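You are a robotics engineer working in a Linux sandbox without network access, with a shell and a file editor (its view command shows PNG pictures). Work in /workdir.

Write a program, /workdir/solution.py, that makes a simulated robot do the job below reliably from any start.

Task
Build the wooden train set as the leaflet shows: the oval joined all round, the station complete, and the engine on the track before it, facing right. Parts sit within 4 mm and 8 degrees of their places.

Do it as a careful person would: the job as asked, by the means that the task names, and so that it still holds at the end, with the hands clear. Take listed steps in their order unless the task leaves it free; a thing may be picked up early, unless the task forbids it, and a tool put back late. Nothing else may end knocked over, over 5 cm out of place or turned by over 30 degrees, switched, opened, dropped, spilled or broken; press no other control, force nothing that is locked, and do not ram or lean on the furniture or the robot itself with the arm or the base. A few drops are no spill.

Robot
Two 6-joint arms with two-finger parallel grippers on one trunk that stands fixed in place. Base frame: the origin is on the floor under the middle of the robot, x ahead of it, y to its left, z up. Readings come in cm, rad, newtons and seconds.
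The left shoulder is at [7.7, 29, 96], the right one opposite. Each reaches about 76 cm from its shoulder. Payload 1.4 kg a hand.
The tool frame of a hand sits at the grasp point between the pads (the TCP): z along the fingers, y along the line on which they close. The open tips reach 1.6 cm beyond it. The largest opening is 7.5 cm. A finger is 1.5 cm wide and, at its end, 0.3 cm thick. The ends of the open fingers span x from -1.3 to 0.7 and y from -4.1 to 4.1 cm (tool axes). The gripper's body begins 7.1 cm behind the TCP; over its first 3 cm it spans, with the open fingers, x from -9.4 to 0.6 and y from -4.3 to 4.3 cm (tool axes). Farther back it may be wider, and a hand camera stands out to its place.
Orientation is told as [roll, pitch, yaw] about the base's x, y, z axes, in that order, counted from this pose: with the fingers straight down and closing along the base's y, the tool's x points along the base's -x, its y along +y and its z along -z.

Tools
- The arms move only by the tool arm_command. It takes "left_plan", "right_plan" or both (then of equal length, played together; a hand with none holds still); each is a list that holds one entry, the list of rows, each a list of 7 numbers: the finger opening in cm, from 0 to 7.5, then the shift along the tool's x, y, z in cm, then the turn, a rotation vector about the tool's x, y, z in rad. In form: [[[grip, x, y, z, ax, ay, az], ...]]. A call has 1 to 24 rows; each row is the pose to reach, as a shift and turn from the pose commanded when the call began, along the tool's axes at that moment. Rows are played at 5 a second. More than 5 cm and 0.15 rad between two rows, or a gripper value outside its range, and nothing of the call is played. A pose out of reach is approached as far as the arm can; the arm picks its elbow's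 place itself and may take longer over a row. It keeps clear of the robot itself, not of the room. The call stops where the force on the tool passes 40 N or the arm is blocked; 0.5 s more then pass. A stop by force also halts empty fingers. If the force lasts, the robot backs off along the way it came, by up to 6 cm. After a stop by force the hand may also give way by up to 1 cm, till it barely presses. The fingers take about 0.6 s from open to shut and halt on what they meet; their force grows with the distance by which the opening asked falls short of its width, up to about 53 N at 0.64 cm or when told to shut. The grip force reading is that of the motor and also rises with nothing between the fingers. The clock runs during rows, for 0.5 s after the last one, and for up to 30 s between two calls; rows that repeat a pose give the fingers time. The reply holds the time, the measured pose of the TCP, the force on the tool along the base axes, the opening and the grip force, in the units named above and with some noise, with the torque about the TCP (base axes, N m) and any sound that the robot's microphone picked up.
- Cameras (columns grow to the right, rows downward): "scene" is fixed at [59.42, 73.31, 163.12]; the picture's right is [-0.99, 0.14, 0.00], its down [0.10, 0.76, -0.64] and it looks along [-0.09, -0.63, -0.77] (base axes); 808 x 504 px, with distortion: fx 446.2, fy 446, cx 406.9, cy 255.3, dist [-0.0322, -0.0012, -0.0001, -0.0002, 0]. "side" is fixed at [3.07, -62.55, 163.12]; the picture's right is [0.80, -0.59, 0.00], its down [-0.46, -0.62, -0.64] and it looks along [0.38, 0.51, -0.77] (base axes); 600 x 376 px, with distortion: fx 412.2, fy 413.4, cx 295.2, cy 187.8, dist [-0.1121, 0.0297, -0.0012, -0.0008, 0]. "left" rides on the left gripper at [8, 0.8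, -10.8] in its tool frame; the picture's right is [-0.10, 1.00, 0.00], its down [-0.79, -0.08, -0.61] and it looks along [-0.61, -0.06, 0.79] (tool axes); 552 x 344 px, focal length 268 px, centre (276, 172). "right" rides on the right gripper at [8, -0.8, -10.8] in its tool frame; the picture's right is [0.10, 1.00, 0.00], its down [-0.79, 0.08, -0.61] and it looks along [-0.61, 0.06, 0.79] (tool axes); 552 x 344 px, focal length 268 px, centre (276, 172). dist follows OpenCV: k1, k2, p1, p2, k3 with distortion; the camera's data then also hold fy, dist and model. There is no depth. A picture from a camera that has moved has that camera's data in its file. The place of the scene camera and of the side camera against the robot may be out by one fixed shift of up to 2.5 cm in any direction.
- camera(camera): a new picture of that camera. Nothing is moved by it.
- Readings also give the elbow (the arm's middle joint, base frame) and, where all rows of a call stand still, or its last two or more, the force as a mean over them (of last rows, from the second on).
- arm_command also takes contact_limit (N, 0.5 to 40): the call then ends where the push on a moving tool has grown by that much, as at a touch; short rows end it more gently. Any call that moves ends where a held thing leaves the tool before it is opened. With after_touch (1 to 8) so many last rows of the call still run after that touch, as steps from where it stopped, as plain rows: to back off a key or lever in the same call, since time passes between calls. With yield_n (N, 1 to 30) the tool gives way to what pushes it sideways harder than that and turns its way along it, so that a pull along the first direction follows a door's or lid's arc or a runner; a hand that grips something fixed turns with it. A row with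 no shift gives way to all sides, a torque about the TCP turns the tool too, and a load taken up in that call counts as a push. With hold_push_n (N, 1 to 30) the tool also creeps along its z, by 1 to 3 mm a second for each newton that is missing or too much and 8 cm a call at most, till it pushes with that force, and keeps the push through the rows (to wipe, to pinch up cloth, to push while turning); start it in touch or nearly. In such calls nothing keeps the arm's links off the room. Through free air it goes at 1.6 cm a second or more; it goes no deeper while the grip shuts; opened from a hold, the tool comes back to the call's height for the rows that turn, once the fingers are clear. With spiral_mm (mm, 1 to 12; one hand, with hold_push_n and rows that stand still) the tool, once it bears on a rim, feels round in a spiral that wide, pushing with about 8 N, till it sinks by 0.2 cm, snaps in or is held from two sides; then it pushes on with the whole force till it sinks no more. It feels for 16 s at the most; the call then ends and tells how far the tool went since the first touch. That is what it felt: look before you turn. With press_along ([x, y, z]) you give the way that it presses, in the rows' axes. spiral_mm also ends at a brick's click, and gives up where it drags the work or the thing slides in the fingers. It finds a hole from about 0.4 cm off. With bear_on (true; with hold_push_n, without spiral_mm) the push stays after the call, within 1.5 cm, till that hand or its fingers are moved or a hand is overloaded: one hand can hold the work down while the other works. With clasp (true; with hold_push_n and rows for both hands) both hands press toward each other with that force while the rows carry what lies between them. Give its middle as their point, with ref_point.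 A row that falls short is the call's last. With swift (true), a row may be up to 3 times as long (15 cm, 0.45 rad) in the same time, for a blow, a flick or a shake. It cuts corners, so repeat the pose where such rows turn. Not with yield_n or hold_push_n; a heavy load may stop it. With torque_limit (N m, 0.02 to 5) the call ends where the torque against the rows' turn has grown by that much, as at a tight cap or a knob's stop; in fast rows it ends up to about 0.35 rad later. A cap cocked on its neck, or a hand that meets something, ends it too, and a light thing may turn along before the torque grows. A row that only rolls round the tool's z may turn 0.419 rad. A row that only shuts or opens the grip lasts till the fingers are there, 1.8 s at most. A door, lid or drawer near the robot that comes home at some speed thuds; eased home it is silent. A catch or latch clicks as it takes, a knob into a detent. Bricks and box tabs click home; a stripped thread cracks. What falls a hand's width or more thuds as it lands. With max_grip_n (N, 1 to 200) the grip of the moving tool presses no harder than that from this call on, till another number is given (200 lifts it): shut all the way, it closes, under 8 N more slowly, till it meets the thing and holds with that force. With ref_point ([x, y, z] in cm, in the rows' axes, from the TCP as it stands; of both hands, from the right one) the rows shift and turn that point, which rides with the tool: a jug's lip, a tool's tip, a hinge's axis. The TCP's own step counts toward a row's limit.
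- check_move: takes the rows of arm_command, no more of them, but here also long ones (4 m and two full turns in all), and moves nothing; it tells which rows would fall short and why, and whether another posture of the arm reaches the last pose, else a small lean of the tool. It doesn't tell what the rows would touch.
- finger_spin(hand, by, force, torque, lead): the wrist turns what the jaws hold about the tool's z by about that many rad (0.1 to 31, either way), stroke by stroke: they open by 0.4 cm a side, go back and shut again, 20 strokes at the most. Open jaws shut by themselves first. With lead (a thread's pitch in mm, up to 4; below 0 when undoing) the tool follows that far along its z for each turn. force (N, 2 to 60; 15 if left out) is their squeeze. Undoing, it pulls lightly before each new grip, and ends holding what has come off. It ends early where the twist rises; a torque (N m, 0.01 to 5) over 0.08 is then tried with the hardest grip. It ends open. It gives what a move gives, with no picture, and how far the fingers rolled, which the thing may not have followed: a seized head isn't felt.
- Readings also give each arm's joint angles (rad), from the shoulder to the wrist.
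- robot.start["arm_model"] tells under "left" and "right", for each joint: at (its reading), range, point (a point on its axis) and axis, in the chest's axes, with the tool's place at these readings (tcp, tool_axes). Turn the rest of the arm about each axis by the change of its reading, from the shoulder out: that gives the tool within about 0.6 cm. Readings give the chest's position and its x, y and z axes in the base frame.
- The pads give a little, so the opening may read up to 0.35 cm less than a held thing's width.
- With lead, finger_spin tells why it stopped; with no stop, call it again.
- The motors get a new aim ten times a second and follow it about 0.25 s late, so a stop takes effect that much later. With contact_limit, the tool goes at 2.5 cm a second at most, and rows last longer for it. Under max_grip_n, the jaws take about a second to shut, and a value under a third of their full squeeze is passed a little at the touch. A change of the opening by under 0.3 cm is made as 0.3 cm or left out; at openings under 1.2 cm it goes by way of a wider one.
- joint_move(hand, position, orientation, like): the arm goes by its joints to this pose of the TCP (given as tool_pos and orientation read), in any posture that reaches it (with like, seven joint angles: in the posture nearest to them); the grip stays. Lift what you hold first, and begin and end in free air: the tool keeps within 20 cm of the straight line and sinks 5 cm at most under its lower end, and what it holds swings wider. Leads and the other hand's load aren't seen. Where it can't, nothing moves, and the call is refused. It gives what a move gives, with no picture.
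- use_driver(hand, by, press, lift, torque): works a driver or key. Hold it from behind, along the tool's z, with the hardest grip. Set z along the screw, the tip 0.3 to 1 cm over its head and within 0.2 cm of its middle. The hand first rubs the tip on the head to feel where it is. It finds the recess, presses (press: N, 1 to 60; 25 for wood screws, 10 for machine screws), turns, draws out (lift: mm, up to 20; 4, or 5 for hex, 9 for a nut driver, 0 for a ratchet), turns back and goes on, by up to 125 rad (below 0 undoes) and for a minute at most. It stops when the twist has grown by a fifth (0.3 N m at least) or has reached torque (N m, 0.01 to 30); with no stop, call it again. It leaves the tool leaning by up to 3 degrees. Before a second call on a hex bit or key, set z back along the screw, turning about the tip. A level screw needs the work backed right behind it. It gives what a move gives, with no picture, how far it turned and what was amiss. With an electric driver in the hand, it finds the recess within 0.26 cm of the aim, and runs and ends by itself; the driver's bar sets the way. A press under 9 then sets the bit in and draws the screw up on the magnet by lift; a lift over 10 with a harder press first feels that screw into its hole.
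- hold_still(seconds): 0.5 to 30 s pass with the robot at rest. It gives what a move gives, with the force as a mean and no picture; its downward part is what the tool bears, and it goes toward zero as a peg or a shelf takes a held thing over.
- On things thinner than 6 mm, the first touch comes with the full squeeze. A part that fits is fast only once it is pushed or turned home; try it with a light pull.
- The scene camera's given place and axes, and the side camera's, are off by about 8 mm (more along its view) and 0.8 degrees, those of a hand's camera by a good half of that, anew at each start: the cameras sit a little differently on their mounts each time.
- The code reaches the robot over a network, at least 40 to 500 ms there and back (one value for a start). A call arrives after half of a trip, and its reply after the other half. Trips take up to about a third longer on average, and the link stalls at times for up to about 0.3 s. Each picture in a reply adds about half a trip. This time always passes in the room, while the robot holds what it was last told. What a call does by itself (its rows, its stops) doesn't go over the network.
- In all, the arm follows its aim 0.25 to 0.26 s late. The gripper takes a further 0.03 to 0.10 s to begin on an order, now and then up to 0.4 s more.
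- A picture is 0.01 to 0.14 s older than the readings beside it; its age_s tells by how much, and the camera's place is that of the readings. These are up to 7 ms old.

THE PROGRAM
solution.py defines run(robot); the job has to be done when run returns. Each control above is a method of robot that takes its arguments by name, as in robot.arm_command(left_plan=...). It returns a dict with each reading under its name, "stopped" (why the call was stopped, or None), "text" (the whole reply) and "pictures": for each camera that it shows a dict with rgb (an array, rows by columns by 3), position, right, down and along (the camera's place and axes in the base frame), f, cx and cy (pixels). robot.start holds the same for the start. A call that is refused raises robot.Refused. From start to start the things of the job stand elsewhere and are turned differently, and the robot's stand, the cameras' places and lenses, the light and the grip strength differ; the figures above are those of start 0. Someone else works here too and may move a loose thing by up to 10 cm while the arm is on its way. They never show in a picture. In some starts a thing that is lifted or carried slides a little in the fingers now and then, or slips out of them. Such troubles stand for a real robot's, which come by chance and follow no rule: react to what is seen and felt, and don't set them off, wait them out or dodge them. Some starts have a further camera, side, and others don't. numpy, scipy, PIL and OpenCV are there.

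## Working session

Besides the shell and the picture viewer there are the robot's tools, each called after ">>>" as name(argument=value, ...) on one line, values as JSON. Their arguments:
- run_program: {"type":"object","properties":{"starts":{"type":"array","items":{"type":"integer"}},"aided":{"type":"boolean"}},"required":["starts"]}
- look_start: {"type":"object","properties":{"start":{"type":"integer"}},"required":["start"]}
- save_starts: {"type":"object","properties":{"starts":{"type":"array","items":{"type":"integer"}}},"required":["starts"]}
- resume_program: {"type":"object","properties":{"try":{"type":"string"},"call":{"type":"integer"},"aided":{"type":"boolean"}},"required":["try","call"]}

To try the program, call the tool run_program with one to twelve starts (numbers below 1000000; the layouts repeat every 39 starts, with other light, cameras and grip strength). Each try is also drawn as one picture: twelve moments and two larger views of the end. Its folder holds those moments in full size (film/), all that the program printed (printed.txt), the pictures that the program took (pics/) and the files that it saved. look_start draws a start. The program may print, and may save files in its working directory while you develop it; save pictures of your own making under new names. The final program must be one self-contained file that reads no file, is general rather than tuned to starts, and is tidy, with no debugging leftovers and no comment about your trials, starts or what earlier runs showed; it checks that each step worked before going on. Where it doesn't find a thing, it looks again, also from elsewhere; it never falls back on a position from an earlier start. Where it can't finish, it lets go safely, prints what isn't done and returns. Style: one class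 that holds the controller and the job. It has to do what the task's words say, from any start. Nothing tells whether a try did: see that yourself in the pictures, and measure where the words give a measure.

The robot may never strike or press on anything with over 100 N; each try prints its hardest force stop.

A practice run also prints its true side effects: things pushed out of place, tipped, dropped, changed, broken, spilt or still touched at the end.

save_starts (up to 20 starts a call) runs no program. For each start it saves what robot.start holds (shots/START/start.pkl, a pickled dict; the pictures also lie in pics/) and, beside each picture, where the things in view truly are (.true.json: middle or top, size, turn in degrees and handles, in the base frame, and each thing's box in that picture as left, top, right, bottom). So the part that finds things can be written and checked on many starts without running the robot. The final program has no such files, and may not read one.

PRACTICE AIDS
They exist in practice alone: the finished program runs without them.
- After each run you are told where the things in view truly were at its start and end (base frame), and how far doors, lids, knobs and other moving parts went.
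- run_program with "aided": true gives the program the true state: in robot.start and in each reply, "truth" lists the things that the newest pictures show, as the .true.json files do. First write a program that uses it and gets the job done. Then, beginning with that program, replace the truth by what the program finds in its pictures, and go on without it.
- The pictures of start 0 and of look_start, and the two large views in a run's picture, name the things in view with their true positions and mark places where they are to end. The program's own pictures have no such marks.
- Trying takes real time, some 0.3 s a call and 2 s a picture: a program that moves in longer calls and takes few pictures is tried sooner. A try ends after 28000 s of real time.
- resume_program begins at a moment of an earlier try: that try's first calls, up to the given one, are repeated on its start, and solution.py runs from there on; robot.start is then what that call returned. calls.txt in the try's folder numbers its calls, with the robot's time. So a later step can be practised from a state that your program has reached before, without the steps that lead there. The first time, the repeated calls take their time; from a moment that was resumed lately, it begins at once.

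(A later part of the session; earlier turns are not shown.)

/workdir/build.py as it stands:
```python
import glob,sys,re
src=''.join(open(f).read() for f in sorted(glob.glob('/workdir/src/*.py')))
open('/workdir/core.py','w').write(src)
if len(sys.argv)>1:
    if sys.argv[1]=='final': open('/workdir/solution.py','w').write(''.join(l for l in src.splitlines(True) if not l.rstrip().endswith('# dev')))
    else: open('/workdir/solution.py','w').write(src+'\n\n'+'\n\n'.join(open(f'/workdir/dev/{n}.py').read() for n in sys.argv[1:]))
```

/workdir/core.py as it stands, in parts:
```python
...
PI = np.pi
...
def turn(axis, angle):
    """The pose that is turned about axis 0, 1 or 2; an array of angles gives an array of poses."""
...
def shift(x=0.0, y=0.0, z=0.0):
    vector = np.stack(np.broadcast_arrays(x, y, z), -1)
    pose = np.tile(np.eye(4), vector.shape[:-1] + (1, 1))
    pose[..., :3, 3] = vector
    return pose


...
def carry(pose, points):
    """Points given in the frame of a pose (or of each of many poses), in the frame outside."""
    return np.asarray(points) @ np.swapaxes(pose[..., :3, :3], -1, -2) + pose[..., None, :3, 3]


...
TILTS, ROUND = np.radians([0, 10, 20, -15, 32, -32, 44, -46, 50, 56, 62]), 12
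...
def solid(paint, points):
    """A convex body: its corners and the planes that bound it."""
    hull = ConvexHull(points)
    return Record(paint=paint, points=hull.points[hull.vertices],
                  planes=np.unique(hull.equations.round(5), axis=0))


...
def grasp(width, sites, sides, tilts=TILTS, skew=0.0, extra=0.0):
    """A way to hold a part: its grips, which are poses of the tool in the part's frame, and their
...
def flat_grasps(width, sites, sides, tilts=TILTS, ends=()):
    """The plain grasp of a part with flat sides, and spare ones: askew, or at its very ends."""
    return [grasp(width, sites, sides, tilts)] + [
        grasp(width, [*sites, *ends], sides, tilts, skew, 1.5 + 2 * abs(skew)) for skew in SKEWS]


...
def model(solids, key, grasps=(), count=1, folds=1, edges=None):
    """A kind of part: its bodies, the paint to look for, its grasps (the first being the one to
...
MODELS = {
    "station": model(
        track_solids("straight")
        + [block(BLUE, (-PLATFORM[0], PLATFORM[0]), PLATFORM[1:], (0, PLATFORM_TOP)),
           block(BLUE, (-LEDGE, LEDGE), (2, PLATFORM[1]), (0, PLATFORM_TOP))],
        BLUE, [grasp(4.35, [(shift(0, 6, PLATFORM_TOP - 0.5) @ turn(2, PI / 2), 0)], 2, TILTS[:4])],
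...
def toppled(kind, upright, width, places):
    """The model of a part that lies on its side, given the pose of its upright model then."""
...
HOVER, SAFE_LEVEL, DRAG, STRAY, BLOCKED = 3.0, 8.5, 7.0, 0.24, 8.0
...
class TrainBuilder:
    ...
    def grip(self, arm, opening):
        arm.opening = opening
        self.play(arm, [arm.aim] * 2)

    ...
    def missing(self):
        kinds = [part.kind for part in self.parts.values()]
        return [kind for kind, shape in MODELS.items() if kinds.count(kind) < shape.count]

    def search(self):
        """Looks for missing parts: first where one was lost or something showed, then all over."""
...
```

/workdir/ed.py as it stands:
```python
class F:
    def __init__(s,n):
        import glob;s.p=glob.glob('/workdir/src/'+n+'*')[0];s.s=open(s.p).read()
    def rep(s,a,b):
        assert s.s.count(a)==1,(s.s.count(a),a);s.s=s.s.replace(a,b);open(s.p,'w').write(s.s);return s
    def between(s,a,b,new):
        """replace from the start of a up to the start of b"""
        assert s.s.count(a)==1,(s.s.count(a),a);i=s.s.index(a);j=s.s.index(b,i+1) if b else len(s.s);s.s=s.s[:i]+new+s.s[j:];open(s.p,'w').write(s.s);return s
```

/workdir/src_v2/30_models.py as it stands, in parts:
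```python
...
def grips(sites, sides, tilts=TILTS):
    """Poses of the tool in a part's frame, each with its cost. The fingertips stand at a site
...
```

```bash
cd /workdir && sed -n 381,721p src/60_work*
```

```text
        self.glide(arm, shift(z=HOVER) @ self.tool(arm), 0.4)
        self.forget(part)
        self.inspect(points.mean(0) + 0.7 * best.way)

    def insert(self, arm, step):
        """Steers the held part into the mouth of its seat. Where it lands on the rim, it is lifted
        again and set on anew."""
        part, lead = arm.held, np.zeros(2)

        def seat():
            return nearest_alike(part.shape, self.seat(step), part.pose)

        def over(height):
            return self.holding_at(arm, shift(*lead, max(step.entry + height, -0.15)) @ seat())

        def lower(*heights):
            tools = np.array([over(height) for height in heights])
            self.follow(arm, self.reachable(arm, tools), 0.2)
            self.jostle(part)

        def below(height):
            self.note("peck", arm, part, seat())  # dev
            return misfit(part.shape, part.pose, seat()).height < height

        self.glide(arm, over(0.6))
        self.sight(arm, part)
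        self.note("hover", arm, part, seat())  # dev
        for _ in range(12):
            lower(0.35, 0.2, -0.1, -0.4, -0.65)
            self.sight(arm, part)
            if below(max(step.entry - 0.3, step.entry / 2)):
                if step.track:
                    return self.settle(arm, step)
                lower(-0.9, -step.entry - 0.05)
                self.look(arm, False)
                if below(0.15 + step.entry / 4):
                    return None
            if step.entry == HOLE_DEPTH and misfit(part.shape, part.pose, seat()).side < 0.3:
                self.feel_rim(part)
            lead = np.clip(lead + 0.4 * (seat() - part.pose)[:2, 3], -0.25, 0.25)
        raise RuntimeError(f"the {part.kind} does not go into its seat")

    def feel_rim(self, part):
        """Takes in that a dowel stands on the rim of its hole, which tells how deep it is in the
        picture."""
        station, ray = self.occupants[0], part.pose[:3, 3] - self.camera(self.holder(part))[:3, 3]
        if station:
            self.covariance[np.ix_(part.rows[3:], part.rows[3:])] += 0.01 ** 2 * np.outer(ray, ray)
            twists = np.eye(STATES)[part.rows[5:]] - np.eye(STATES)[station.rows[5:]]
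            gap = PLATFORM_TOP - 0.05 - (inverse(station.pose) @ part.pose)[2, 3:]
            information = np.linalg.inv(variances(0.08))
            self.measure(twists, 0, information, information @ gap)

    def settle(self, arm, step):
        """Shifts the held piece of track within its joints to just where the leaflet has it."""
        part, lead = arm.held, np.zeros(2)
        for attempt in range(5):
            closing = step is OVAL[-1] and not self.tallies["touch", step.index]
            goal = self.seat(step) if closing else self.site @ step.pose
            off = misfit(part.shape, part.pose, goal)
            self.note("settle", arm, part, goal)  # dev
            if off.side < 0.08 + 0.015 * attempt and off.height < 0.3:
                break
            lead += 0.5 * (goal - part.pose)[:2, 3] * (attempt > 0)
            self.glide(arm, self.holding_at(arm, shift(*lead, 0.12) @ goal), 0.5)
            self.jostle(part)
            self.sight(arm, part)

    # ---------------------------------------------------------------------------------- the steps

    def choose_site(self):
        """Picks the place for the station, facing the robot, at which the oval is easiest to lay."""
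        walls = [(widen(self.walls, 1.5), np.inf)]
        others = self.standing([part for part in self.parts.values() if part.kind != "station"])
        sites = [self.edge @ flat(max(4.0, 24 - self.edge[0, 3]) + x, y, -PI / 2)
                 for x in (0, 2) for y in range(-6, 7, 2)]
        costs = np.zeros(len(sites))
        for step in OVAL:
            shape, poses = step.shape, np.array(sites) @ step.pose
            plain = shape.grasps[0]
            easiest = np.min([self.tool_costs(arm, poses[:, None] @ plain.grips, plain.opening, walls,
                                              plain.costs) for arm in self.arms], (0, 2))
            taken = clearance(widen(others, 1.5), poses, shape.sole) < 0
            costs += np.minimum(easiest, 20) + 0.3 * taken
        self.site = sites[costs.argmin()]
        self.take_stock()

    def take_stock(self):
        """Finds the part that sits in the seat of each step. Once the station stands on its site,
        the site goes with it."""
        for step in STEPS:
            goals, before = [self.site @ step.pose], self.occupants[step.index - 1]
            if step.track and before:
                goals.append(joined(step.kind, before.kind, before.pose))
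            reach, twist = (3.5, 0.15) if not step.index else (1.2, 0.2) if step.track else (0.6, 0.7)
            self.occupants[step.index] = None
            for part, goal in product(self.parts.values(), goals):
                if part.shape is step.shape and not self.holder(part):
                    off = misfit(part.shape, part.pose, goal)
                    if (off.side < reach and off.yaw < twist and off.tilt < 0.12
                            and off.height < max(0.18, 0.3 * step.entry)):
                        self.occupants[step.index] = part
            if self.occupants[0]:
                self.site = self.occupants[0].pose

    def loose(self):
        seated = {part.slot for part in self.occupants if part}
        return [part for part in self.parts.values() if part.slot not in seated]

    def seat(self, step):
        """Where the part of a step goes in, by what is known now of the parts that it joins."""
        pose = self.site @ step.pose
        if step.track:
            before, after = (self.occupants[(step.index + way) % len(OVAL)] for way in (-1, 1))
            pose = joined(step.kind, before.kind, before.pose) if before else pose
            if after:
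                ends = np.array([(pose @ joint_centre(step.kind, sign))[:3, 3] for sign in (-1, 1)])
                socket = after.pose @ joint_centre(after.kind, -1) @ shift(-JOINT_SLACK)
                pose = laid_on(ends, np.array([ends[0], socket[:3, 3]])) @ pose
        elif step.kind == "roof":
            posts = [self.occupants[other.index] for other in STEPS if other.kind == "post"]
            if all(posts):
                tops = np.array([carry(post.pose, [[0, 0, 6.0]])[0] for post in posts])
                pose = laid_on(carry(self.site, np.c_[POST_HOLES, [0, 0]]), tops) @ pose
        return pose

    def put_aside(self, part, depth=0):
        """Takes a loose part out of the way, after whatever is in its own way."""
        goals = np.vstack([alike(step.shape, self.site @ step.pose) for step in STEPS
                           if step.kind == part.kind and not self.occupants[step.index]]
                          or [[self.site]])
        plan = self.plan_stopover(part, goals, self.obstacles(part), part.kind != "station")
        self.say("aside", part.kind, part.pose[:2, 3], plan.cost)  # dev
        if plan.cost == np.inf and not self.holder(part):
            return self.drag(part)
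        if plan.cost == np.inf or depth > 2:
            raise RuntimeError(f"the {part.kind} cannot be put aside")
        blocker = None if plan.arm.held else self.blocker(plan)
        return self.put_aside(blocker, depth + 1) if blocker else self.set_down(plan)

    def choose_plan(self, step, parts):
        """The easiest way for one of some parts into a seat: direct, or by way of a stopover."""
        goals, obstacles = alike(step.shape, self.seat(step)), map(self.obstacles, parts)
        choices = list(zip(parts, obstacles))
        plan = min((self.plan(part, goals, around) for part, around in choices),
                   key=lambda plan: plan.cost)
        plan.direct = True
        for part, around in choices if plan.cost > 2.5 else ():
            detour = self.plan_stopover(part, goals, around, False)
            if detour.cost + 0.5 * plan.direct < plan.cost:
                plan, detour.direct = detour, False
        return plan

    def work_on(self, step):
        """Does a step, or the next thing that is needed for it."""
        held = [arm.held for arm in self.arms if arm.held]
        if held and held[0].kind != step.kind:
            return self.put_aside(held[0])
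        parts = held or [part for part in self.loose() if part.kind == step.kind]
        if not parts:
            self.search()
            if step.kind in self.missing():
                raise RuntimeError(f"the {step.kind} is not to be found")
            return None
        for part in parts:
            if part.shape is not step.shape:
                return self.put_aside(part)
        if step.kind == "signal" and not held:
            self.find_front(parts[0])
        squatters = self.squatters(step.shape, [self.seat(step)], 1.75 if step.index < 10 else 0)
        squatters.sort(key=lambda part: part.kind == step.kind)
        if squatters and (held or len(squatters) > 1 or squatters[0].kind != step.kind):
            return self.put_aside((held + squatters)[0])
        plan = self.choose_plan(step, squatters or parts)
        self.say("step", step.index, step.kind, plan.part.pose[:2, 3], plan.cost, plan.direct, plan.cost < 99 and plan.way.skew)  # dev
        if plan.cost == np.inf:
            return self.put_aside(plan.part)
        arm, blocker = plan.arm, self.blocker(plan)
        if blocker:
            return self.put_aside(arm.held or blocker)
        if not plan.direct or not step.index:
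            return self.set_down(plan)
        self.take(plan)
        self.travel(arm, self.holding_at(arm, shift(z=step.entry + 2.2) @ plan.goal))
        self.sight(arm, plan.part, True)
        if self.occupants[step.index] or self.squatters(step.shape, [self.seat(step)], 0):
            raise RuntimeError(f"the seat of the {step.kind} is taken")
        self.insert(arm, step)
        self.release(arm, step)
        self.note("after", arm, plan.part, nearest_alike(step.shape, self.site @ step.pose, plan.part.pose))  # dev
        return None

    def stray(self):
        """The step whose piece of track has strayed farthest from its place, if it is too far."""
        worst, chosen = STRAY, None
        for step, part in zip(OVAL[1:], self.occupants[1:]):
            if part and self.tallies["touch", step.index] < 2:
                off = misfit(part.shape, part.pose, self.site @ step.pose)
                way = off.side + 0.05 if step is OVAL[-2] and not self.occupants[9] else off.middle
                if way > worst:
                    worst, chosen = way, step
        return chosen

    def touch_up(self, step):
        """Grips a piece of track where it lies and shifts it back to its place."""
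        part = self.occupants[step.index]
        self.tallies["touch", step.index] += 1
        plan = self.plan(part, part.pose[None], self.obstacles(part))
        self.say("touch up", step.index, plan.cost)  # dev
        if plan.cost < BLOCKED:
            self.pick(plan)
            self.sight(plan.arm, part)
            self.settle(plan.arm, step)
            self.release(plan.arm, step)

    def doubtful(self, step):
        """A point that needs a closer look before work goes on: the seat of a step that was done
        before, a part that was seen just once or not since it was let go, or a loose one that does
        not seem to stand on the table."""
        if step and self.tallies["done", step.index] and self.tallies["doubt", step.index] < 2:
            self.tallies["doubt", step.index] += 1
            return (self.site @ step.pose)[:3, 3]
        afloat = [part.slot for part in self.loose() if not part.resting]
        for part in list(self.parts.values()):
            if (part.sightings < 2 or part.slot in afloat) and part.doubts < 2:
                part.doubts += 1
                return carry(part.pose, [part.shape.centre])[0]
            if part.sightings < 2:
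                self.forget(part)
        return None

    def review(self):
        """Looks over the whole oval, from both ends and from the front."""
        for x in (-12, 12):
            self.inspect(carry(self.site, [(x, 10, 0)])[0])
        signal = next((part for part in self.occupants if part and part.kind == "signal"), None)
        if signal:
            self.inspect(carry(signal.pose, [RED_LAMP])[0], -1.6 * self.site[:3, 1])

    def advance(self):
        """Does the next thing that is needed. Tells whether all is done and checked."""
        if self.site is None:
            self.survey()
        self.take_stock()
        step = next((step for step in STEPS if not self.occupants[step.index]), None)
        free = not any(arm.held for arm in self.arms)
        stage = step.index if step else len(STEPS)
        for index in range(stage):
            self.tallies["done", index], self.tallies["doubt", index] = 1, 0
        count, point = len(self.parts), self.doubtful(step) if free else None
        if point is not None:
            self.say("doubt", stage, point)  # dev
            self.inspect(point)
        elif len(self.parts) < count:
            return False
        elif free and stage in (len(OVAL), len(STEPS)) and not self.tallies["review", stage]:
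            self.tallies["review", stage] = 1
            self.review()
            self.report()  # dev
        elif free and stage >= len(OVAL) - 1 and self.stray():
            self.tallies["review", len(STEPS)] = 0
            self.touch_up(self.stray())
        elif step:
            self.tallies["review", len(STEPS)] = 0
            self.work_on(step)
        elif not free:
            self.put_aside(next(arm.held for arm in self.arms if arm.held))
        else:
            return True
        return False

    def recover(self):
        """Brings both arms into a known state after something went wrong."""
        for arm in self.arms:
            if not arm.held and arm.opening == 0 and arm.width > 0.5:
                self.grip(arm, min(arm.width + 1.1, FULL_OPENING))
            tips = carry(self.tool(arm), [[0, 0, TIP]])[0, 2]
            if tips > 15 and not arm.held:
                continue
            arm.snags.append(arm.joints)
            place = arm.held and arm.held.pose[:3, 3] * [1, 1, 0]
            self.glide(arm, shift(z=2.0 if arm.held else max(2, 10 - tips)) @ self.tool(arm))
            self.jump(arm, arm.joints)
            if arm.held and arm.width < arm.firm - 0.8:
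                self.say("lost", arm.held.kind, place)  # dev
                self.forget(arm.held)
                arm.held = None
                self.inspect(place)
            else:
                self.look(arm)

    def attempt(self, action, *arguments):
        """Runs an action; tells whether it went through, and what it gave."""
        try:
            return True, action(*arguments)
        except (RuntimeError, self.robot.Refused) as trouble:
            print("Setback:", trouble)
            return False, None

    def lower_here(self, arm):
        """Sets the held part on whatever is under it."""
        gap = clearance(self.standing(), arm.held.pose, arm.held.shape.points)
        self.glide(arm, shift(z=-gap) @ self.tool(arm), 0.3)
        self.release(arm)

    def wind_up(self):
        """Empties the hands, takes them clear, and tells what is not done."""
        for arm in self.arms:
            if arm.held and not self.attempt(self.put_aside, arm.held)[0]:
                self.attempt(self.recover)
            if arm.held:
                self.attempt(self.lower_here, arm)
        for arm in self.arms:
            if not self.attempt(self.park, arm)[0]:
                self.attempt(self.recover)
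        undone = [step.kind for step in STEPS if not self.occupants[step.index]]
        print("Not in place: " + ", ".join(undone) if undone else "The train set is built.")

    def carry_on(self):
        """Works through the leaflet till it is done, or till setbacks come with no progress."""
        setbacks = record = 0
        for _ in range(120):
            self.save()  # dev
            through, done = self.attempt(self.advance)
            if not through:
                setbacks += 1
                any(self.attempt(self.recover)[0] for _ in range(3))
            if sum(map(bool, self.occupants)) > record:
                setbacks, record = 0, sum(map(bool, self.occupants))
            if done or setbacks > 7:
                break
        self.wind_up()

    def build(self):
        for arm in self.arms:
            self.find_mount(arm)
        self.carry_on()


def run(robot):
    TrainBuilder(robot).build()
```

```bash
cd /workdir && cat src/40_vision*
```

```text
# --------------------------------------------------------------------------------------- pictures

GUESS_SPREAD = variances(0.05, 0.05, 0.15, 1.0, 1.0, 0.5)
SEAT_SPREAD = variances(0.02, 0.02, 0.04, 0.25, 0.25, 0.1)


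def cloth_colour(rgb):
    """The usual colour of the table's green cloth in a picture, or None if it shows too little."""
    pixels = cv2.blur(rgb, (5, 5))[::3, ::3].reshape(-1, 3).astype(np.float32)
    green = (pixels[:, 1] > 1.1 * pixels[:, [0, 2]].max(1)) & (pixels[:, 1] > 25)
    return np.median(pixels[green], 0) if green.mean() > 0.1 else None


def paint_labels(colour):
    """The paint of each pixel of a picture that is balanced on the cloth; -1 for none."""
    red, green, blue = cv2.split(colour + 6)
    warm, cold = np.log(red / green), np.log(blue / green)
    rules = {
        RED: ((warm > 0.55) & (cold > -0.25) | (warm > 0.9)) & (red > 60),
        YELLOW: (warm > 0) & (warm < 0.5) & (cold < -0.74) & (red > 90),
        WOOD: (warm > 0.02) & (warm < 0.55) & (cold < -0.22) & (red > 50),
        BLUE: (cold > 0.05) & (warm < -0.02) & (green > 65),
        WHITE: (abs(warm - 0.04) < 0.16) & (cold > -0.2) & (green > 120),
        LEAF: (warm < -0.46) & (green > 45),
        CLOTH: (warm < -0.1) & (cold < -0.18) & (green > 30),
        BLACK: green < 70,
    }
    return np.select(list(rules.values()), list(rules), -1).astype(np.int8)


def project(view, points):
    local = (points - view.pose[:3, 3]) @ view.pose[:3, :3]
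    return view.focal * local[..., :2] / np.maximum(local[..., 2:], 0.5) + view.centre


def rays(view, pixels):
    """Directions through pixels, scaled to a depth of 1."""
    local = np.c_[(np.atleast_2d(pixels) - view.centre) / view.focal, np.ones(np.size(pixels) // 2)]
    return local @ view.pose[:3, :3].T


def depth(view, points):
    return (points - view.pose[:3, 3]) @ view.pose[:3, 2]


def at_height(view, pixel, height):
    """Where the ray through a pixel comes down to a height."""
    ray, eye = rays(view, pixel)[0], view.pose[:3, 3]
    return eye + ray * (height - eye[2]) / min(ray[2], -0.05)


def lookup(image, pixels, outside):
    """The values of an image at pixels."""
    column, row = np.moveaxis(np.rint(pixels).astype(int), -1, 0)
    inside = (column > 1) & (row > 1) & (column < image.shape[1] - 2) & (row < image.shape[0] - 2)
    return np.where(inside, image[row * inside, column * inside], outside)


def entry_depths(view, solids, pose, pixels):
    """For each pixel and each solid, the depth at which the ray enters it, or infinity."""
    planes = np.vstack([body.planes for body in solids])
    starts = np.cumsum([0] + [len(body.planes) for body in solids[:-1]])
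    eye = carry(inverse(pose), [view.pose[:3, 3]])[0]
    rate = rays(view, pixels) @ pose[:3, :3] @ planes[:, :3].T
    crossing = -(planes[:, :3] @ eye + planes[:, 3]) / np.where(rate == 0, 1e-9, rate)
    enter = np.maximum.reduceat(np.where(rate < 0, crossing, -np.inf), starts, 1)
    leave = np.minimum.reduceat(np.where(rate >= 0, crossing, np.inf), starts, 1)
    return np.where((enter < leave) & (enter > 0), enter, np.inf)


def fill(canvas, pixels, value):
    hull = cv2.convexHull(np.rint(np.clip(pixels, -3000, 3000) * 8).astype(np.int32))
    cv2.fillConvexPoly(canvas, hull, value, shift=3)


def grow(mask, pixels):
    return cv2.dilate(mask.astype(np.uint8), np.ones((2 * pixels + 1,) * 2, np.uint8)) > 0


def cover(view, solids, pose):
    """The mask of the pixels that solids cover."""
    canvas = np.zeros(view.labels.shape, np.uint8)
    for body in solids:
        fill(canvas, project(view, carry(pose, body.points)), 1)
    return canvas > 0


def outline(view, solids, pose):
    """The edges that solids show where their outlines part one paint from another."""
    found = []
    for index, body in enumerate(solids):
        points = carry(pose, body.points)
        pixels = project(view, points)
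        ring = cv2.convexHull(pixels.astype(np.float32), returnPoints=False).ravel()
        ring = np.r_[ring, ring[0]]
        spans = np.diff(pixels[ring], axis=0)
        lengths = np.linalg.norm(spans, axis=1) + 1e-9
        ends = np.cumsum(lengths)
        marks = np.arange(1.0, ends[-1], max(2.0, ends[-1] / 140))
        side = np.searchsorted(ends, marks)
        rest = ((ends[side] - marks) / lengths[side])[:, None]
        found.append(np.c_[rest * points[ring[side]] + (1 - rest) * points[ring[side + 1]],
                           spans[side][:, ::-1] * [1, -1] / lengths[side, None],
                           np.full(len(side), index)])
    found = np.vstack(found)
    points, normals, owners = found[:, :3], found[:, 3:5], found[:, 5].astype(int)
    paints = np.array([body.paint for body in solids])
    if len(solids) > 1:
        pixels, others = project(view, points), owners[:, None] != np.arange(len(solids))
        before = entry_depths(view, solids, pose, pixels) < depth(view, points)[:, None] - 0.04
        beside = np.isfinite(entry_depths(view, solids, pose, pixels + 1.5 * normals))
        keep = ~(others & (before | beside & (paints == paints[owners, None]))).any(1)
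        points, normals, owners = points[keep], normals[keep], owners[keep]
    return points, normals, paints[owners], np.ones(len(points))


def model_edges(view, shape, pose):
    """Points on the edges that a model shows: with normals in the picture, paints and worth."""
    if shape.edges is None:
        return outline(view, shape.solids, pose)
    edges = shape.edges[::1 + int(depth(view, pose[:3, 3]) > 28)]
    points = carry(pose, edges[:, :3])
    tangents = np.cross([0, 0, 1], edges[:, 3:6]) @ pose[:3, :3].T
    pixels = project(view, points)
    normals = (project(view, points + 0.01 * tangents) - pixels)[:, ::-1] * [-1, 1]
    normals /= np.linalg.norm(normals, axis=1, keepdims=True) + 1e-12
    keep = entry_depths(view, shape.solids[-2:], pose, pixels).min(1) > depth(view, points) - 0.25
    return points[keep], normals[keep], edges[keep, 6].astype(int), edges[keep, 7]


def in_sight(view, points, others):
    """Which points are in the picture and not behind the gripper or others (solids and pose)."""
    pixels, depths = project(view, points), depth(view, points)
    seen = ~lookup(view.hidden, pixels, True) & (depths > 3)
    for solids, pose in others:
        if seen.any():
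            seen[seen] = entry_depths(view, solids, pose, pixels[seen]).min(1) > depths[seen] - 0.25
    return seen


def best_peaks(slope, offsets, allowed, reach):
    """In each row of slopes, the offset of the allowed peak that is both high and near, or NaN."""
    before, here, after = slope[:, :-2], slope[:, 1:-1], slope[:, 2:]
    peaks = (here >= before) & (here > after) & (here > 4.5) & (abs(offsets) <= reach) & allowed
    merit = np.where(peaks, np.sqrt(abs(here)) * np.exp(-0.7 * (offsets / reach) ** 2), 0)
    best = np.arange(len(slope)), merit.argmax(1)
    bend = np.minimum(before[best] - 2 * here[best] + after[best], -1e-6)
    fine = offsets[best[1]] + 0.25 * (before[best] - after[best]) / bend
    return np.where(merit[best] > 0, fine, np.nan)


def find_edges(view, points, normals, paints, reach):
    """Along each normal, how far off the paint ends in the picture; NaN where it does not.

    Top faces and black end where their mix falls, other paints at any change of colour, though
    leaves not at a mere shadow. Shaded wood may be no brighter than the cloth; it then ends where
    its hue does."""
    pixels = project(view, points)
    least = PAINT_LEAST[(depth(view, points) < HAND_SHADOW).astype(int), paints]
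    steps = np.arange(-np.ceil(reach) - 3, np.ceil(reach) + 3.1, 0.5)
    grid = (pixels[:, None] + steps[:, None] * normals[:, None]).astype(np.float32)
    aside = (0.8 * normals[:, None, ::-1] * [1, -1]).astype(np.float32)
    colours = sum(cv2.remap(view.colour, grid + k * aside, None, cv2.INTER_LINEAR,
                            borderMode=cv2.BORDER_REPLICATE) for k in (-1, 0, 1)) / 3
    level = np.einsum("nsc,nc->ns", colours, PAINT_MIX[paints])
    falls = (colours[:, 2:-4] - colours[:, 4:-2]) @ TONES.T
    slope = np.where(np.isin(paints, (WOOD, BLUE, BLACK))[:, None],
                     level[:, 2:-4] - level[:, 4:-2], np.linalg.norm(falls, axis=2))
    painted = level[:, 1:-7] > least[:, None]
    hue = np.log((colours[..., 0] + 6) / (colours[..., 1] + 6))
    painted &= (paints != LEAF)[:, None] | (hue[:, 6:-2] - hue[:, 2:-6] > 0.06)
    found = best_peaks(slope, steps[4:-4], painted, reach)
    shaded = painted & (level[:, 1:-7] < SHADED_WOOD) & (paints == WOOD)[:, None]
    return np.where(np.isnan(found), best_peaks(falls[..., 1], steps[4:-4], shaded, reach), found)


def edge_motion(view, points, normals, origin):
    """How far edges move along their normals in the picture for unit twists at an origin."""
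    pull = np.c_[normals * view.focal, -((project(view, points) - view.centre) * normals).sum(1)]
    pull = pull @ view.pose[:3, :3].T / depth(view, points)[:, None]
    return np.c_[np.cross(points - origin, pull), pull]


def fit_model(view, shape, expected, spread, others=(), start=None, reach=4.0):
    """Lays a model on the edges in a picture, given its expected pose and that twist's covariance.

    Gives the pose, what the edges alone say about it (information and pull, for twists from the
    expected pose), the share of the edges in sight and the share of those that were found."""
    pose = expected if start is None else start
    prior = np.linalg.inv(block_diag(spread, 0.2 ** 2))
    swell = 0.0
    for reach in np.maximum(reach * np.array([1, 0.8, 0.55, 0.35, 0.2]), 1.6):
        points, normals, paints, worth = model_edges(view, shape, pose)
        seen = in_sight(view, points, others)
        if seen.sum() < 12:
            return None
        sight, worth = worth[seen].sum() / worth.sum(), worth[seen]
        points, normals, paints = points[seen], normals[seen], paints[seen]
        offsets = find_edges(view, points, normals, paints, reach)
        found = np.isfinite(offsets)
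        if found.sum() < 8:
            return Record(pose=pose, sight=sight, quality=0.0, matches=0, surprise=0.0)
        motion = np.c_[edge_motion(view, points, normals, pose[:3, 3]), np.ones(len(points))][found]
        here = np.r_[twist_to(pose, expected), 0]
        wanted = offsets[found] + motion @ here
        twist = np.r_[here[:6], swell]
        for scale in np.maximum(reach * np.array([0.5, 0.3, 0.2, 0.15]), 0.3):
            weights = 1 / (1 + ((wanted - motion @ twist) / scale) ** 2) ** 2 / 0.45 ** 2
            information = motion.T @ (weights[:, None] * motion)
            pull = motion.T @ (weights * wanted)
            twist = np.linalg.solve(information + prior, pull)
        pose, swell = nudge(expected, twist[:6]), twist[6]
    matches = worth[found][abs(wanted - motion @ twist) < 0.7]
    share = information[:6, 6] / (information[6, 6] + prior[6, 6])
    return Record(pose=pose, information=information[:6, :6] - np.outer(share, information[6, :6]),
                  pull=pull[:6] - share * pull[6], sight=sight, matches=len(matches),
                  quality=matches.sum() / worth.sum(),
                  surprise=twist[:6] @ prior[:6, :6] @ twist[:6])


def match_template(view, shape, pose, mask, reach):
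    """Slides the key paint of a model over a mask of that paint, by up to reach pixels.

    Gives how well they overlap at best and the pose, at the same height, for that place."""
    bodies = sorted(shape.solids, key=lambda body: -depth(view, carry(pose, body.points)).mean())
    corners = project(view, carry(pose, shape.points))
    low = np.floor(corners.min(0)).astype(int) - 4
    size = np.ceil(corners.max(0)).astype(int) + 5 - low
    if size.max() > 500:
        return 0.0, pose
    canvas = np.zeros(size[::-1], np.uint8)
    for body in bodies:
        fill(canvas, project(view, carry(pose, body.points)) - low, int(body.paint == shape.key))
    window = np.array([[1, 0, reach - low[0]], [0, 1, reach - low[1]]], np.float32)
    painted, clear = (cv2.warpAffine(image.astype(np.uint8), window, tuple(size + 2 * reach),
                                     flags=cv2.INTER_NEAREST) for image in (mask, ~view.hidden))
    common, around, visible = (
        cv2.matchTemplate(image, template.astype(np.uint8), cv2.TM_CCORR)
        for image, template in ((painted, canvas), (painted, grow(canvas, 3)), (clear, canvas)))
    overlap = common / (0.85 * visible + 0.15 * canvas.sum() + around - common + 1)
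    row, column = np.unravel_index(overlap.argmax(), overlap.shape)
    centre = carry(pose, [shape.centre])[0]
    moved = at_height(view, project(view, centre) + [column - reach, row - reach], centre[2])
    return overlap.max(), shift(*moved - centre) @ pose


def refit(view, shape, expected, spread, others, slacks, least):
    """Fits a model at its expected pose, and with more and more slack till it fits well.

    Gives the best fit that has the least quality, or None, and how well its paint overlapped."""
    best, overlap, across = None, None, view.pose[:3, :2]
    scale, mask = view.focal / depth(view, carry(expected, [shape.centre])[0]), view.labels == shape.key
    for slack in slacks:
        wider = spread + np.diag(np.square(slack)[[0, 0, 1, 2, 2, 3]])
        reach = 2.5 * scale * np.sqrt(np.trace(across.T @ wider[3:, 3:] @ across) / 2)
        for searching in (False, True)[:1 + (reach > 5 and len(slacks) > 1)]:
            start = expected
            if searching:
                overlap, start = match_template(view, shape, expected, mask, min(int(reach), 60))
            fit = fit_model(view, shape, expected, wider, others, start, np.clip(reach, 3, 6))
            if fit and fit.quality > least and fit.matches > 20 and fit.surprise < 30:
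                best, fit.slack, least = fit, slack, fit.quality + 0.12
                if fit.quality > 0.78:
                    return best, overlap
    return best, match_template(view, shape, expected, mask, 5)[0] if overlap is None else overlap


def blobs(mask, ground, unknown):
    """The connected patches of a mask that have cloth round a good part of their border."""
    count, index, boxes, centres = cv2.connectedComponentsWithStats(mask.astype(np.uint8))
    for label in range(1, count):
        left, top, width, height, area = boxes[label]
        if area >= 25:
            window = np.s_[max(top - 6, 0):top + height + 6, max(left - 6, 0):left + width + 6]
            patch = index[window] == label
            border = grow(patch, 5) & ~grow(patch, 2) & ~unknown[window]
            if ground[window][border].sum() > 0.3 * border.sum():
                yield Record(centre=centres[label], area=area, size=max(width, height))


def overlap_in_picture(a, b):
    return (a.min(0) < b.max(0)).all() and (b.min(0) < a.max(0)).all()


def guess_poses(view, shape, mask, blob, ground):
    """The few level poses at a height in which a model best covers a patch of its paint."""
    place = at_height(view, blob.centre, ground + shape.centre[2])
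    size = np.ptp(shape.points, axis=0).max() * view.focal / depth(view, place)
    if (np.linalg.norm(place - view.pose[:3, 3]) > SIGHT or not 0.3 * size < blob.size < 2.5 * size
            or blob.area < 0.04 * size ** 2):
        return []
    yaws = np.arange(0, 2 * PI / shape.folds if shape.folds < ROUND else 0.1, PI / 12)
    poses = shift(*place) @ turn(2, yaws) @ shift(*-shape.centre)
    guesses = [match_template(view, shape, pose, mask, int(0.4 * size) + 4) for pose in poses]
    overlaps = np.array([overlap for overlap, _ in guesses])
    peaks = overlaps >= np.maximum(np.roll(overlaps, 1), np.roll(overlaps, -1)).clip(0.45)
    return [guesses[index][1] for index in np.argsort(-overlaps) if peaks[index]][:3]


# --------------------------------------------------------------------- charts of the table from above

CELL, CORNER, GRID = 0.25, np.array([-10.0, -90.0]), (480, 720)


def cells(points):
    """The rows and columns of the chart under points."""
    index = np.rint((points[..., :2] - CORNER) / CELL).astype(int)
    return index[..., 0].clip(0, GRID[0] - 1), index[..., 1].clip(0, GRID[1] - 1)


def seen_from_above(view, mask):
    """A mask of a picture, laid on the table."""
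    to_world = np.array([[0, CELL, CORNER[0]], [CELL, 0, CORNER[1]], [0, 0, 0]])
    to_world[:, 2] -= view.pose[:3, 3]
    lens = np.array([[view.focal, 0, view.centre[0]], [0, view.focal, view.centre[1]], [0, 0, 1]])
    chart = cv2.warpPerspective(mask.astype(np.uint8), lens @ view.pose[:3, :3].T @ to_world,
                                GRID[::-1], flags=cv2.INTER_NEAREST | cv2.WARP_INVERSE_MAP)
    near = np.zeros(GRID, np.uint8)
    ahead = view.pose[:3, 3] + 20 * view.pose[:3, 2]
    cv2.circle(near, tuple(map(int, cells(ahead)[::-1])), int(52 / CELL), 1, -1)
    return (chart & near) > 0



def relief(placed):
    """A chart of the heights of some shapes, each given with its pose."""
    bodies = [carry(pose, body.points) for shape, pose in placed for body in shape.solids]
    chart = np.zeros(GRID, np.float32)
    for points in sorted(bodies, key=lambda points: points[:, 2].max()):
        fill(chart, ((points[:, :2] - CORNER) / CELL)[:, ::-1], points[:, 2].max())
    return chart


def widen(chart, margin):
    size = 2 * round(margin / CELL) + 1
    return cv2.dilate(chart, cv2.getStructuringElement(cv2.MORPH_ELLIPSE, (size, size)))


def clearance(chart, poses, points):
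    """How far some points in the frame of a pose, or of each of many, stay above a chart."""
    points = carry(poses, points)
    return (points[..., 2] - chart[cells(points)]).min(-1)
```

```bash
cd /workdir && cat dev/rec.py dev/log.py dev/main.py dev/drop.py; cat lg.sh tr.sh; cat replay.py; cat t27.py
```

```text
import pickle, time, sys, zlib
class Rec:
    """records every call"""
    def __init__(s, robot):
        s.r=robot; s.Refused=robot.Refused; s.start=robot.start; s.f=open('calls.pkl','wb'); s.n=0; s.t=0; s.truth=robot.start.get('truth'); s.last=robot.start
        st=dict(robot.start); st['pictures']={k:v for k,v in st['pictures'].items() if k in ('left','right')}
        pickle.dump(('start',{},st),s.f)
    def __getattr__(s,name):
        def call(**kw):
            r=getattr(s.r,name)(**kw); s.n+=1; s.t=r.get('time_s',s.t); s.truth=r.get('truth',s.truth)
            if 'time_s' in r: s.last=r
            pickle.dump((name,kw,r),s.f); s.f.flush(); return r
        return call
import traceback
np.set_printoptions(precision=2,suppress=True,linewidth=170)
class Dev(TrainBuilder):
    def note(s,tag,arm,part,goal):
        g=twist_to(part.pose,goal)
        print(f'  [{s.robot.n}] {tag} {part.kind} {arm.name[0]} d={(g[3:]*10).round(1)} rot={np.degrees(g[:3]).round(1)} q={part.quality:.2f} w={arm.width}')
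    def say(s,*a): print(f'[{s.robot.n} t={s.robot.t:.0f}]',*[round(x,2) if isinstance(x,float) else x for x in a])
    def look(s,arm,widely=True):
        d=dict(arms=[Record(**{**a.__dict__,'view':None,'held':a.held and a.held.slot}) for a in s.arms],parts={k:Record(**{**p.__dict__,'shape':hasattr(p.shape,'upright')}) for k,p in s.parts.items()},covariance=s.covariance,looks=s.looks,site=s.site,walls=None)
        open(f'K{s.robot.n+1:04d}.pkl','wb').write(pickle.dumps(d))
        v=super().look(arm,widely)
        im=(255*np.clip(v.colour/255,0,1)**.8).astype('u1');im=cv2.resize(im,None,fx=2,fy=2,interpolation=cv2.INTER_CUBIC)
        for p in s.parts.values():
            if depth(v,p.pose[:3,3])<4: continue
            px=project(v,model_edges(v,p.shape,p.pose)[0])*2+.5;col=(255,0,255) if p.seen==s.looks else (0,255,255)
            for q in np.rint(px).astype(int):
                if 0<=q[0]<1103 and 0<=q[1]<687: im[q[1]:q[1]+2,q[0]:q[0]+2]=col
        cv2.imwrite(f'L{s.robot.n:04d}.jpg',im[::-1,::-1,::-1],[cv2.IMWRITE_JPEG_QUALITY,85])
        return v
    def save(s):
        d={k:v for k,v in s.__dict__.items() if k!='robot' and not callable(v)}
        open(f'S{s.robot.n:04d}.pkl','wb').write(zlib.compress(pickle.dumps(d),1))
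    def load(s,path):
        s.__dict__.update(pickle.loads(zlib.decompress(open(path,'rb').read())))
        for p in s.parts.values(): p.shape=(TOPPLED if p.shape is True or hasattr(p.shape,'upright') else MODELS)[p.kind];p.__dict__.setdefault('doubts',0);p.__dict__.setdefault('missed',-1)
        s.__dict__.setdefault('losses',[])
        s.robot.n=int(path[-8:-4]);open('off','w').write(str(s.robot.n))
    def report(s):
        out=[]
        for st in STEPS:
            p=s.occupants[st.index]
            if p:
                m=misfit(p.shape,p.pose,s.site@st.pose);out.append('%s %.1f/%.1f/%.0f'%(st.kind[:3],m.middle*10,m.height*10,np.degrees(m.yaw)))
            else: out.append(st.kind.upper())
        s.say('END',', '.join(out))
def run(robot):
    import contextlib
    b=Dev(Rec(robot));cv2.setNumThreads(1)
    with open('log.txt','w',buffering=1) as f, contextlib.redirect_stdout(f):
        try:
            if robot.start['time_s']>0: b.load(open('/workdir/resume.txt').read().strip());b.carry_on()
            else: b.build()
        except Exception: traceback.print_exc(file=sys.stdout)
        b.save()
        if b.site is not None: b.report()
    L=open('log.txt').read().splitlines()
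    print(sum('Setback' in l for l in L),'retries;',L[-2][:100] if 'Error' in L[-2] else '',L[-1][:330])
class Dev(Dev):
    """lets parts fall, to practise finding them again"""
    DROPS={11:(14,32,3,.5,.3),12:(2,8,5,.6,-.5),13:(-20,30,3,.6,.8),14:(-1,19.5,4,.5,1.2),15:(26,16,3,.5,-.6)}
    def insert(s,arm,step):
        if step.index in s.DROPS and not s.tallies['drop',step.index]:
            s.tallies['drop',step.index]=1;x,y,z,tilt,yaw=s.DROPS[step.index]
            p=carry(s.site,[(x,y,z)])[0];T=s.holding_at(arm,shift(*p)@turn(2,yaw)@turn(1,-tilt)@turn(2,-yaw+yaw_of(arm.held.pose)))
            s.travel(arm,T);s.say('DROP',step.kind,p);s.grip(arm,5.5);s.robot.hold_still(seconds=2);s.grip(arm,0.0)
            raise RuntimeError('dropped on purpose')
        return super().insert(arm,step)
#!/bin/bash
grep -v '^  \[' /workdir/runs/$1*/log.txt | grep -v 'search \[' | tail -${2:-30} | cut -c1-${3:-130}
#!/bin/bash
# troubles of a batch
for d in /workdir/runs/$1*; do echo "== $(basename $d)"; grep -v 'search \[' $d/log.txt | grep -B1 -A1 --no-group-separator 'Setback\|Error' | cut -c1-${2:-110} | uniq | head -${3:-24}; done
from dv import *
def load(path):
    f=open(path+'/calls.pkl','rb');L=[]
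    while True:
        try: L.append(pickle.load(f))
        except EOFError: return L
class Fake:
    class Refused(Exception): pass
    def __init__(s,path): s.L=load(path);s.start=s.L[0][2];s.i=0
    def __getattr__(s,name):
        def call(**kw):
            s.i+=1;n,k,r=s.L[s.i];assert n==name,(n,name,s.i);return r
        return call
def overlay(b,v,flip=True):
    im=(255*np.clip(v.colour/255,0,1)**.8).astype('u1')
    for p in b.parts.values():
        if depth(v,p.pose[:3,3])<4: continue
        px=project(v,model_edges(v,p.shape,p.pose)[0]);col=(255,0,255) if p.seen==b.looks else (0,255,255)
        for q in np.rint(px).astype(int):
            if 0<=q[0]<552 and 0<=q[1]<344: im[q[1],q[0]]=col
    return im[::-1,::-1]
import zlib,glob,os
def state(path):
    b=TrainBuilder(None);b.__dict__.update(pickle.loads(zlib.decompress(open(path,'rb').read())))
    for p in b.parts.values(): p.shape=(TOPPLED if p.shape is True or hasattr(p.shape,'upright') else MODELS)[p.kind]
    return b
class Stop(Exception): pass
def upto(run,n):
    """builder replayed to just before call n (needs unchanged decisions)"""
    r=glob.glob('/workdir/runs/'+run+'*')[0];S=[f for f in sorted(glob.glob(r+'/S*.pkl')) if int(f[-8:-4])<n][-1]
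    b=state(S);L=load(r);n0=int(S[-8:-4]);off=int(open(r+'/off').read()) if os.path.exists(r+'/off') else 0
    class F:
        Refused=Stop;i=n0
        def __getattr__(s,name):
            def call(**kw):
                s.i+=1
                if s.i==n: raise Stop
                k,_,rep=L[s.i-off];assert k==name,(k,name,s.i);return rep
            return call
    b.robot=F();b.note=b.say=b.save=lambda *a:None
    try: b.carry_on()
    except Stop: pass
    return b,L[n-off][2]
_L={}
def snap(run,n):
    """builder just before look n, ready for b.look(arm)"""
    r=glob.glob('/workdir/runs/'+run+'*')[0]
    if r not in _L: _L.clear();_L[r]=load(r)
    off=int(open(r+'/off').read()) if os.path.exists(r+'/off') else 0
    _,kw,rep=_L[r][n-off];b=TrainBuilder(Record(camera=lambda **k:rep));b.__dict__.update(pickle.load(open(r+'/K%04d.pkl'%n,'rb')))
    for p in b.parts.values(): p.shape=(TOPPLED if p.shape is True or hasattr(p.shape,'upright') else MODELS)[p.kind]
    for a in b.arms: a.held=b.parts.get(a.held)
    for p in b.parts.values(): p.lamps=float(np.max(p.lamps))
    if b.site is not None:
        b.take_stock()
        for i in range(max([0]+[k+1 for k,p in enumerate(b.occupants) if p])): b.tallies['done',i]=1
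    b.note=b.say=lambda *a:None
    return b,b.arms[kw['camera']=='right'],rep['pictures'][kw['camera']]
# pick costs for the true start poses, alone on the table
from replay import *
b=state('runs/024_start4/S0293.pkl');b.parts={}
for a in b.arms: a.errors[:]=ERROR_MEAN;a.snags=[]
for s in range(39):
    out=[]
    for t in truth(s):
        k,P=tpose(t);p=Record(shape=MODELS[k],pose=P)
        T=np.array([min(b.pick_costs(a,p,w,[(np.zeros(GRID),np.inf)]).min() for a in b.arms) for w in p.shape.grasps])
        if T[0]>3.5: out.append('%s (%.0f,%.0f) %s'%(k,*P[:2,3],T.round(1)))
    if out: print(s,*out)
import time
for r,n,i in (('024_start1',514,16),('024_start4',293,8)):
    b=state('runs/%s/S%04d.pkl'%(r,n));st=STEPS[i]
    for p in b.loose():
        if p.kind==st.kind:
            t=time.time();pl=b.choose_plan(st,[p]);print(p.pose[:3,3],pl.cost,pl.direct,pl.way.skew,pl.goal[:2,3],time.time()-t)
```

```bash
cd /workdir && cp -r src src_v4 && cat > p2.py <<'EOF'
from ed import F
m=F('30')
m.rep('''    palm = [(x, y, min(-5.6, x + 2.0)) for x in np.linspace(-9.6, 1, 9)
            for y in np.linspace(-half, half, 10)]
''','''    palm = list(product(np.linspace(-9.7, 1, 9), np.linspace(-half, half, 10), [-5.6]))
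''')
m.between('def toppled(','# ------------------------------------------------------------------------------- shape of the hand','''def toppled(kind, upright, width, places, spare=()):
    """The model of a part that lies on its side, given the pose of its upright model then."""
    solids = [solid(body.paint, carry(upright, body.points)) for body in MODELS[kind].solids]
    sites = [(shift(x, 0, z), 0) for x, z in places]
    shape = model(solids, MODELS[kind].key, [*flat_grasps(width, sites, 2, TILTS[:9]), *spare])
    shape.upright = upright
    return shape


BY_THE_TRUNK = grasp(1.5, [(shift(1.0, 0, 1.0) @ turn(2, PI), 2.0)], 1, TILTS[[0, 1, 3, 5]])
TOPPLED = {
    "signal": toppled("signal", shift(z=0.75) @ turn(1, PI / 2), 1.5, ((2.6, 0.2), (5.0, 0.2))),
    "post": toppled("post", shift(z=0.75) @ turn(1, PI / 2), 1.5, ((2.6, 0.2), (4.4, 0.2))),
    "tree": toppled("tree", shift(z=1.75) @ turn(1, PI / 2 + 0.064), 3.15, ((2.9, 0.6),),
                    [BY_THE_TRUNK]),
}


''')
w=F('60')
w.rep('''        """The same for each seat of a part and each plain grip. The camera should look well down."""
        plain = shape.grasps[0]
        tools = poses[:, None] @ plain.grips
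        costs = costs + 8 * np.maximum(np.arccos(-tools[..., 2, 2].clip(-1, 1)) - 0.4, 0)
''','''        """The same for each seat of a part and each plain grip. The camera should look well down,
        but not straight along a part that stands tall."""
        plain = shape.grasps[0]
        tools = poses[:, None] @ plain.grips
        costs = costs + 8 * np.maximum(np.arccos(-tools[..., 2, 2].clip(-1, 1)) - 0.4, 0)
        costs = costs + 12 * (shape.centre[2] > 2.9) * np.maximum(tools[..., 2, 0], 0)
''')
w.rep("shift(z=-0.05) @ goal), 0.3)","shift(z=-0.2) @ goal), 0.3)")
w.rep('''        ways = DRAG * turn(2, np.arange(24) * PI / 12)[:, :3, 0]
''','''        ways = np.vstack([length * turn(2, np.arange(24) * PI / 12)[:, :3, 0] for length in DRAGS])
''')
w.rep('''        if not parts:
            self.search()
            if step.kind in self.missing():
                raise RuntimeError(f"the {step.kind} is not to be found")
            return None
''','''        if not parts or not held and step.kind in self.missing() and not self.tallies["search", step.index]:
            self.tallies["search", step.index] = 1
            self.search()
            if not parts and step.kind in self.missing():
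                raise RuntimeError(f"the {step.kind} is not to be found")
            return None
''')
c=F('50')
c.rep("HOVER, SAFE_LEVEL, DRAG, STRAY, BLOCKED = 3.0, 8.5, 7.0, 0.24, 8.0","HOVER, SAFE_LEVEL, DRAGS, STRAY, BLOCKED = 3.0, 8.5, (7.0, 3.0), 0.24, 8.0")
EOF
python3 p2.py && python3 build.py rec log main && python3 -c "
from core import *
print({k:m.centre for k,m in MODELS.items()})
g=MODELS['post'].grasps[0].grips[:11];print(g[:,2,0].round(2),np.degrees(TILTS))" && python3 t27.py
```

```text
{'station': array([0. , 4.8, 0.9]), 'curve': array([0.44088251, 0.30448187, 0.6       ]), 'straight': array([0.85, 0.  , 0.6 ]), 'engine': array([-0.01 ,  0.   ,  2.646]), 'roof': array([0. , 0. , 1.3]), 'signal': array([0. , 0. , 3.5]), 'post': array([0., 0., 3.]), 'tree': array([0. , 0. , 3.3])}
[ 0.   -0.17 -0.34  0.26 -0.53  0.53 -0.69  0.72 -0.77 -0.83 -0.88] [  0.  10.  20. -15.  32. -32.  44. -46.  50.  56.  62.]
0 tree (80,45) [inf]
4 curve (63,39) [4.6 6.1 4.4 inf 4.4 6.  5.  8.1] curve (21,36) [inf 8.2 5.8 7.  5.3 5.5 inf inf]
5 curve (18,-22) [inf inf inf inf inf inf inf inf]
6 curve (72,39) [inf inf inf 5.5 inf 5.2 inf 6.6]
10 curve (22,-12) [4.2 5.7 4.1 4.8 4.2 4.4 4.7 5. ]
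13 curve (77,-12) [inf inf inf inf inf inf inf inf]
20 curve (61,41) [4.6 6.1 5.1 4.4 inf 4.8 5.6 4.8]
22 curve (66,-13) [inf 7.6 4.8 inf 4.9 inf 5.3 inf]
26 curve (66,23) [inf inf 9.7 7.2 5.8 5.2 8.  6.3]
27 curve (64,48) [inf inf 5.6 inf 6.3 inf 5.3 inf]
31 curve (19,41) [5.  5.6 4.9 6.9 4.6 5.7 inf inf]
33 curve (64,38) [inf inf 5.4 5.  inf inf 5.9 5.5]
36 straight (21,-30) [inf inf inf 5.5 7.3 4.7 6.6 4.9]
[61.861 55.961  0.   ] 6.459841060223107 False -0.65 [49.649 39.598] 0.21829009056091309
[20.375 36.077  0.001] 6.846069631476105 False -0.5 [29.82  37.667] 0.2388458251953125
[63.055 38.962  0.   ] 7.403627740029882 False 0.5 [42.403 45.615] 0.2137889862060547
```

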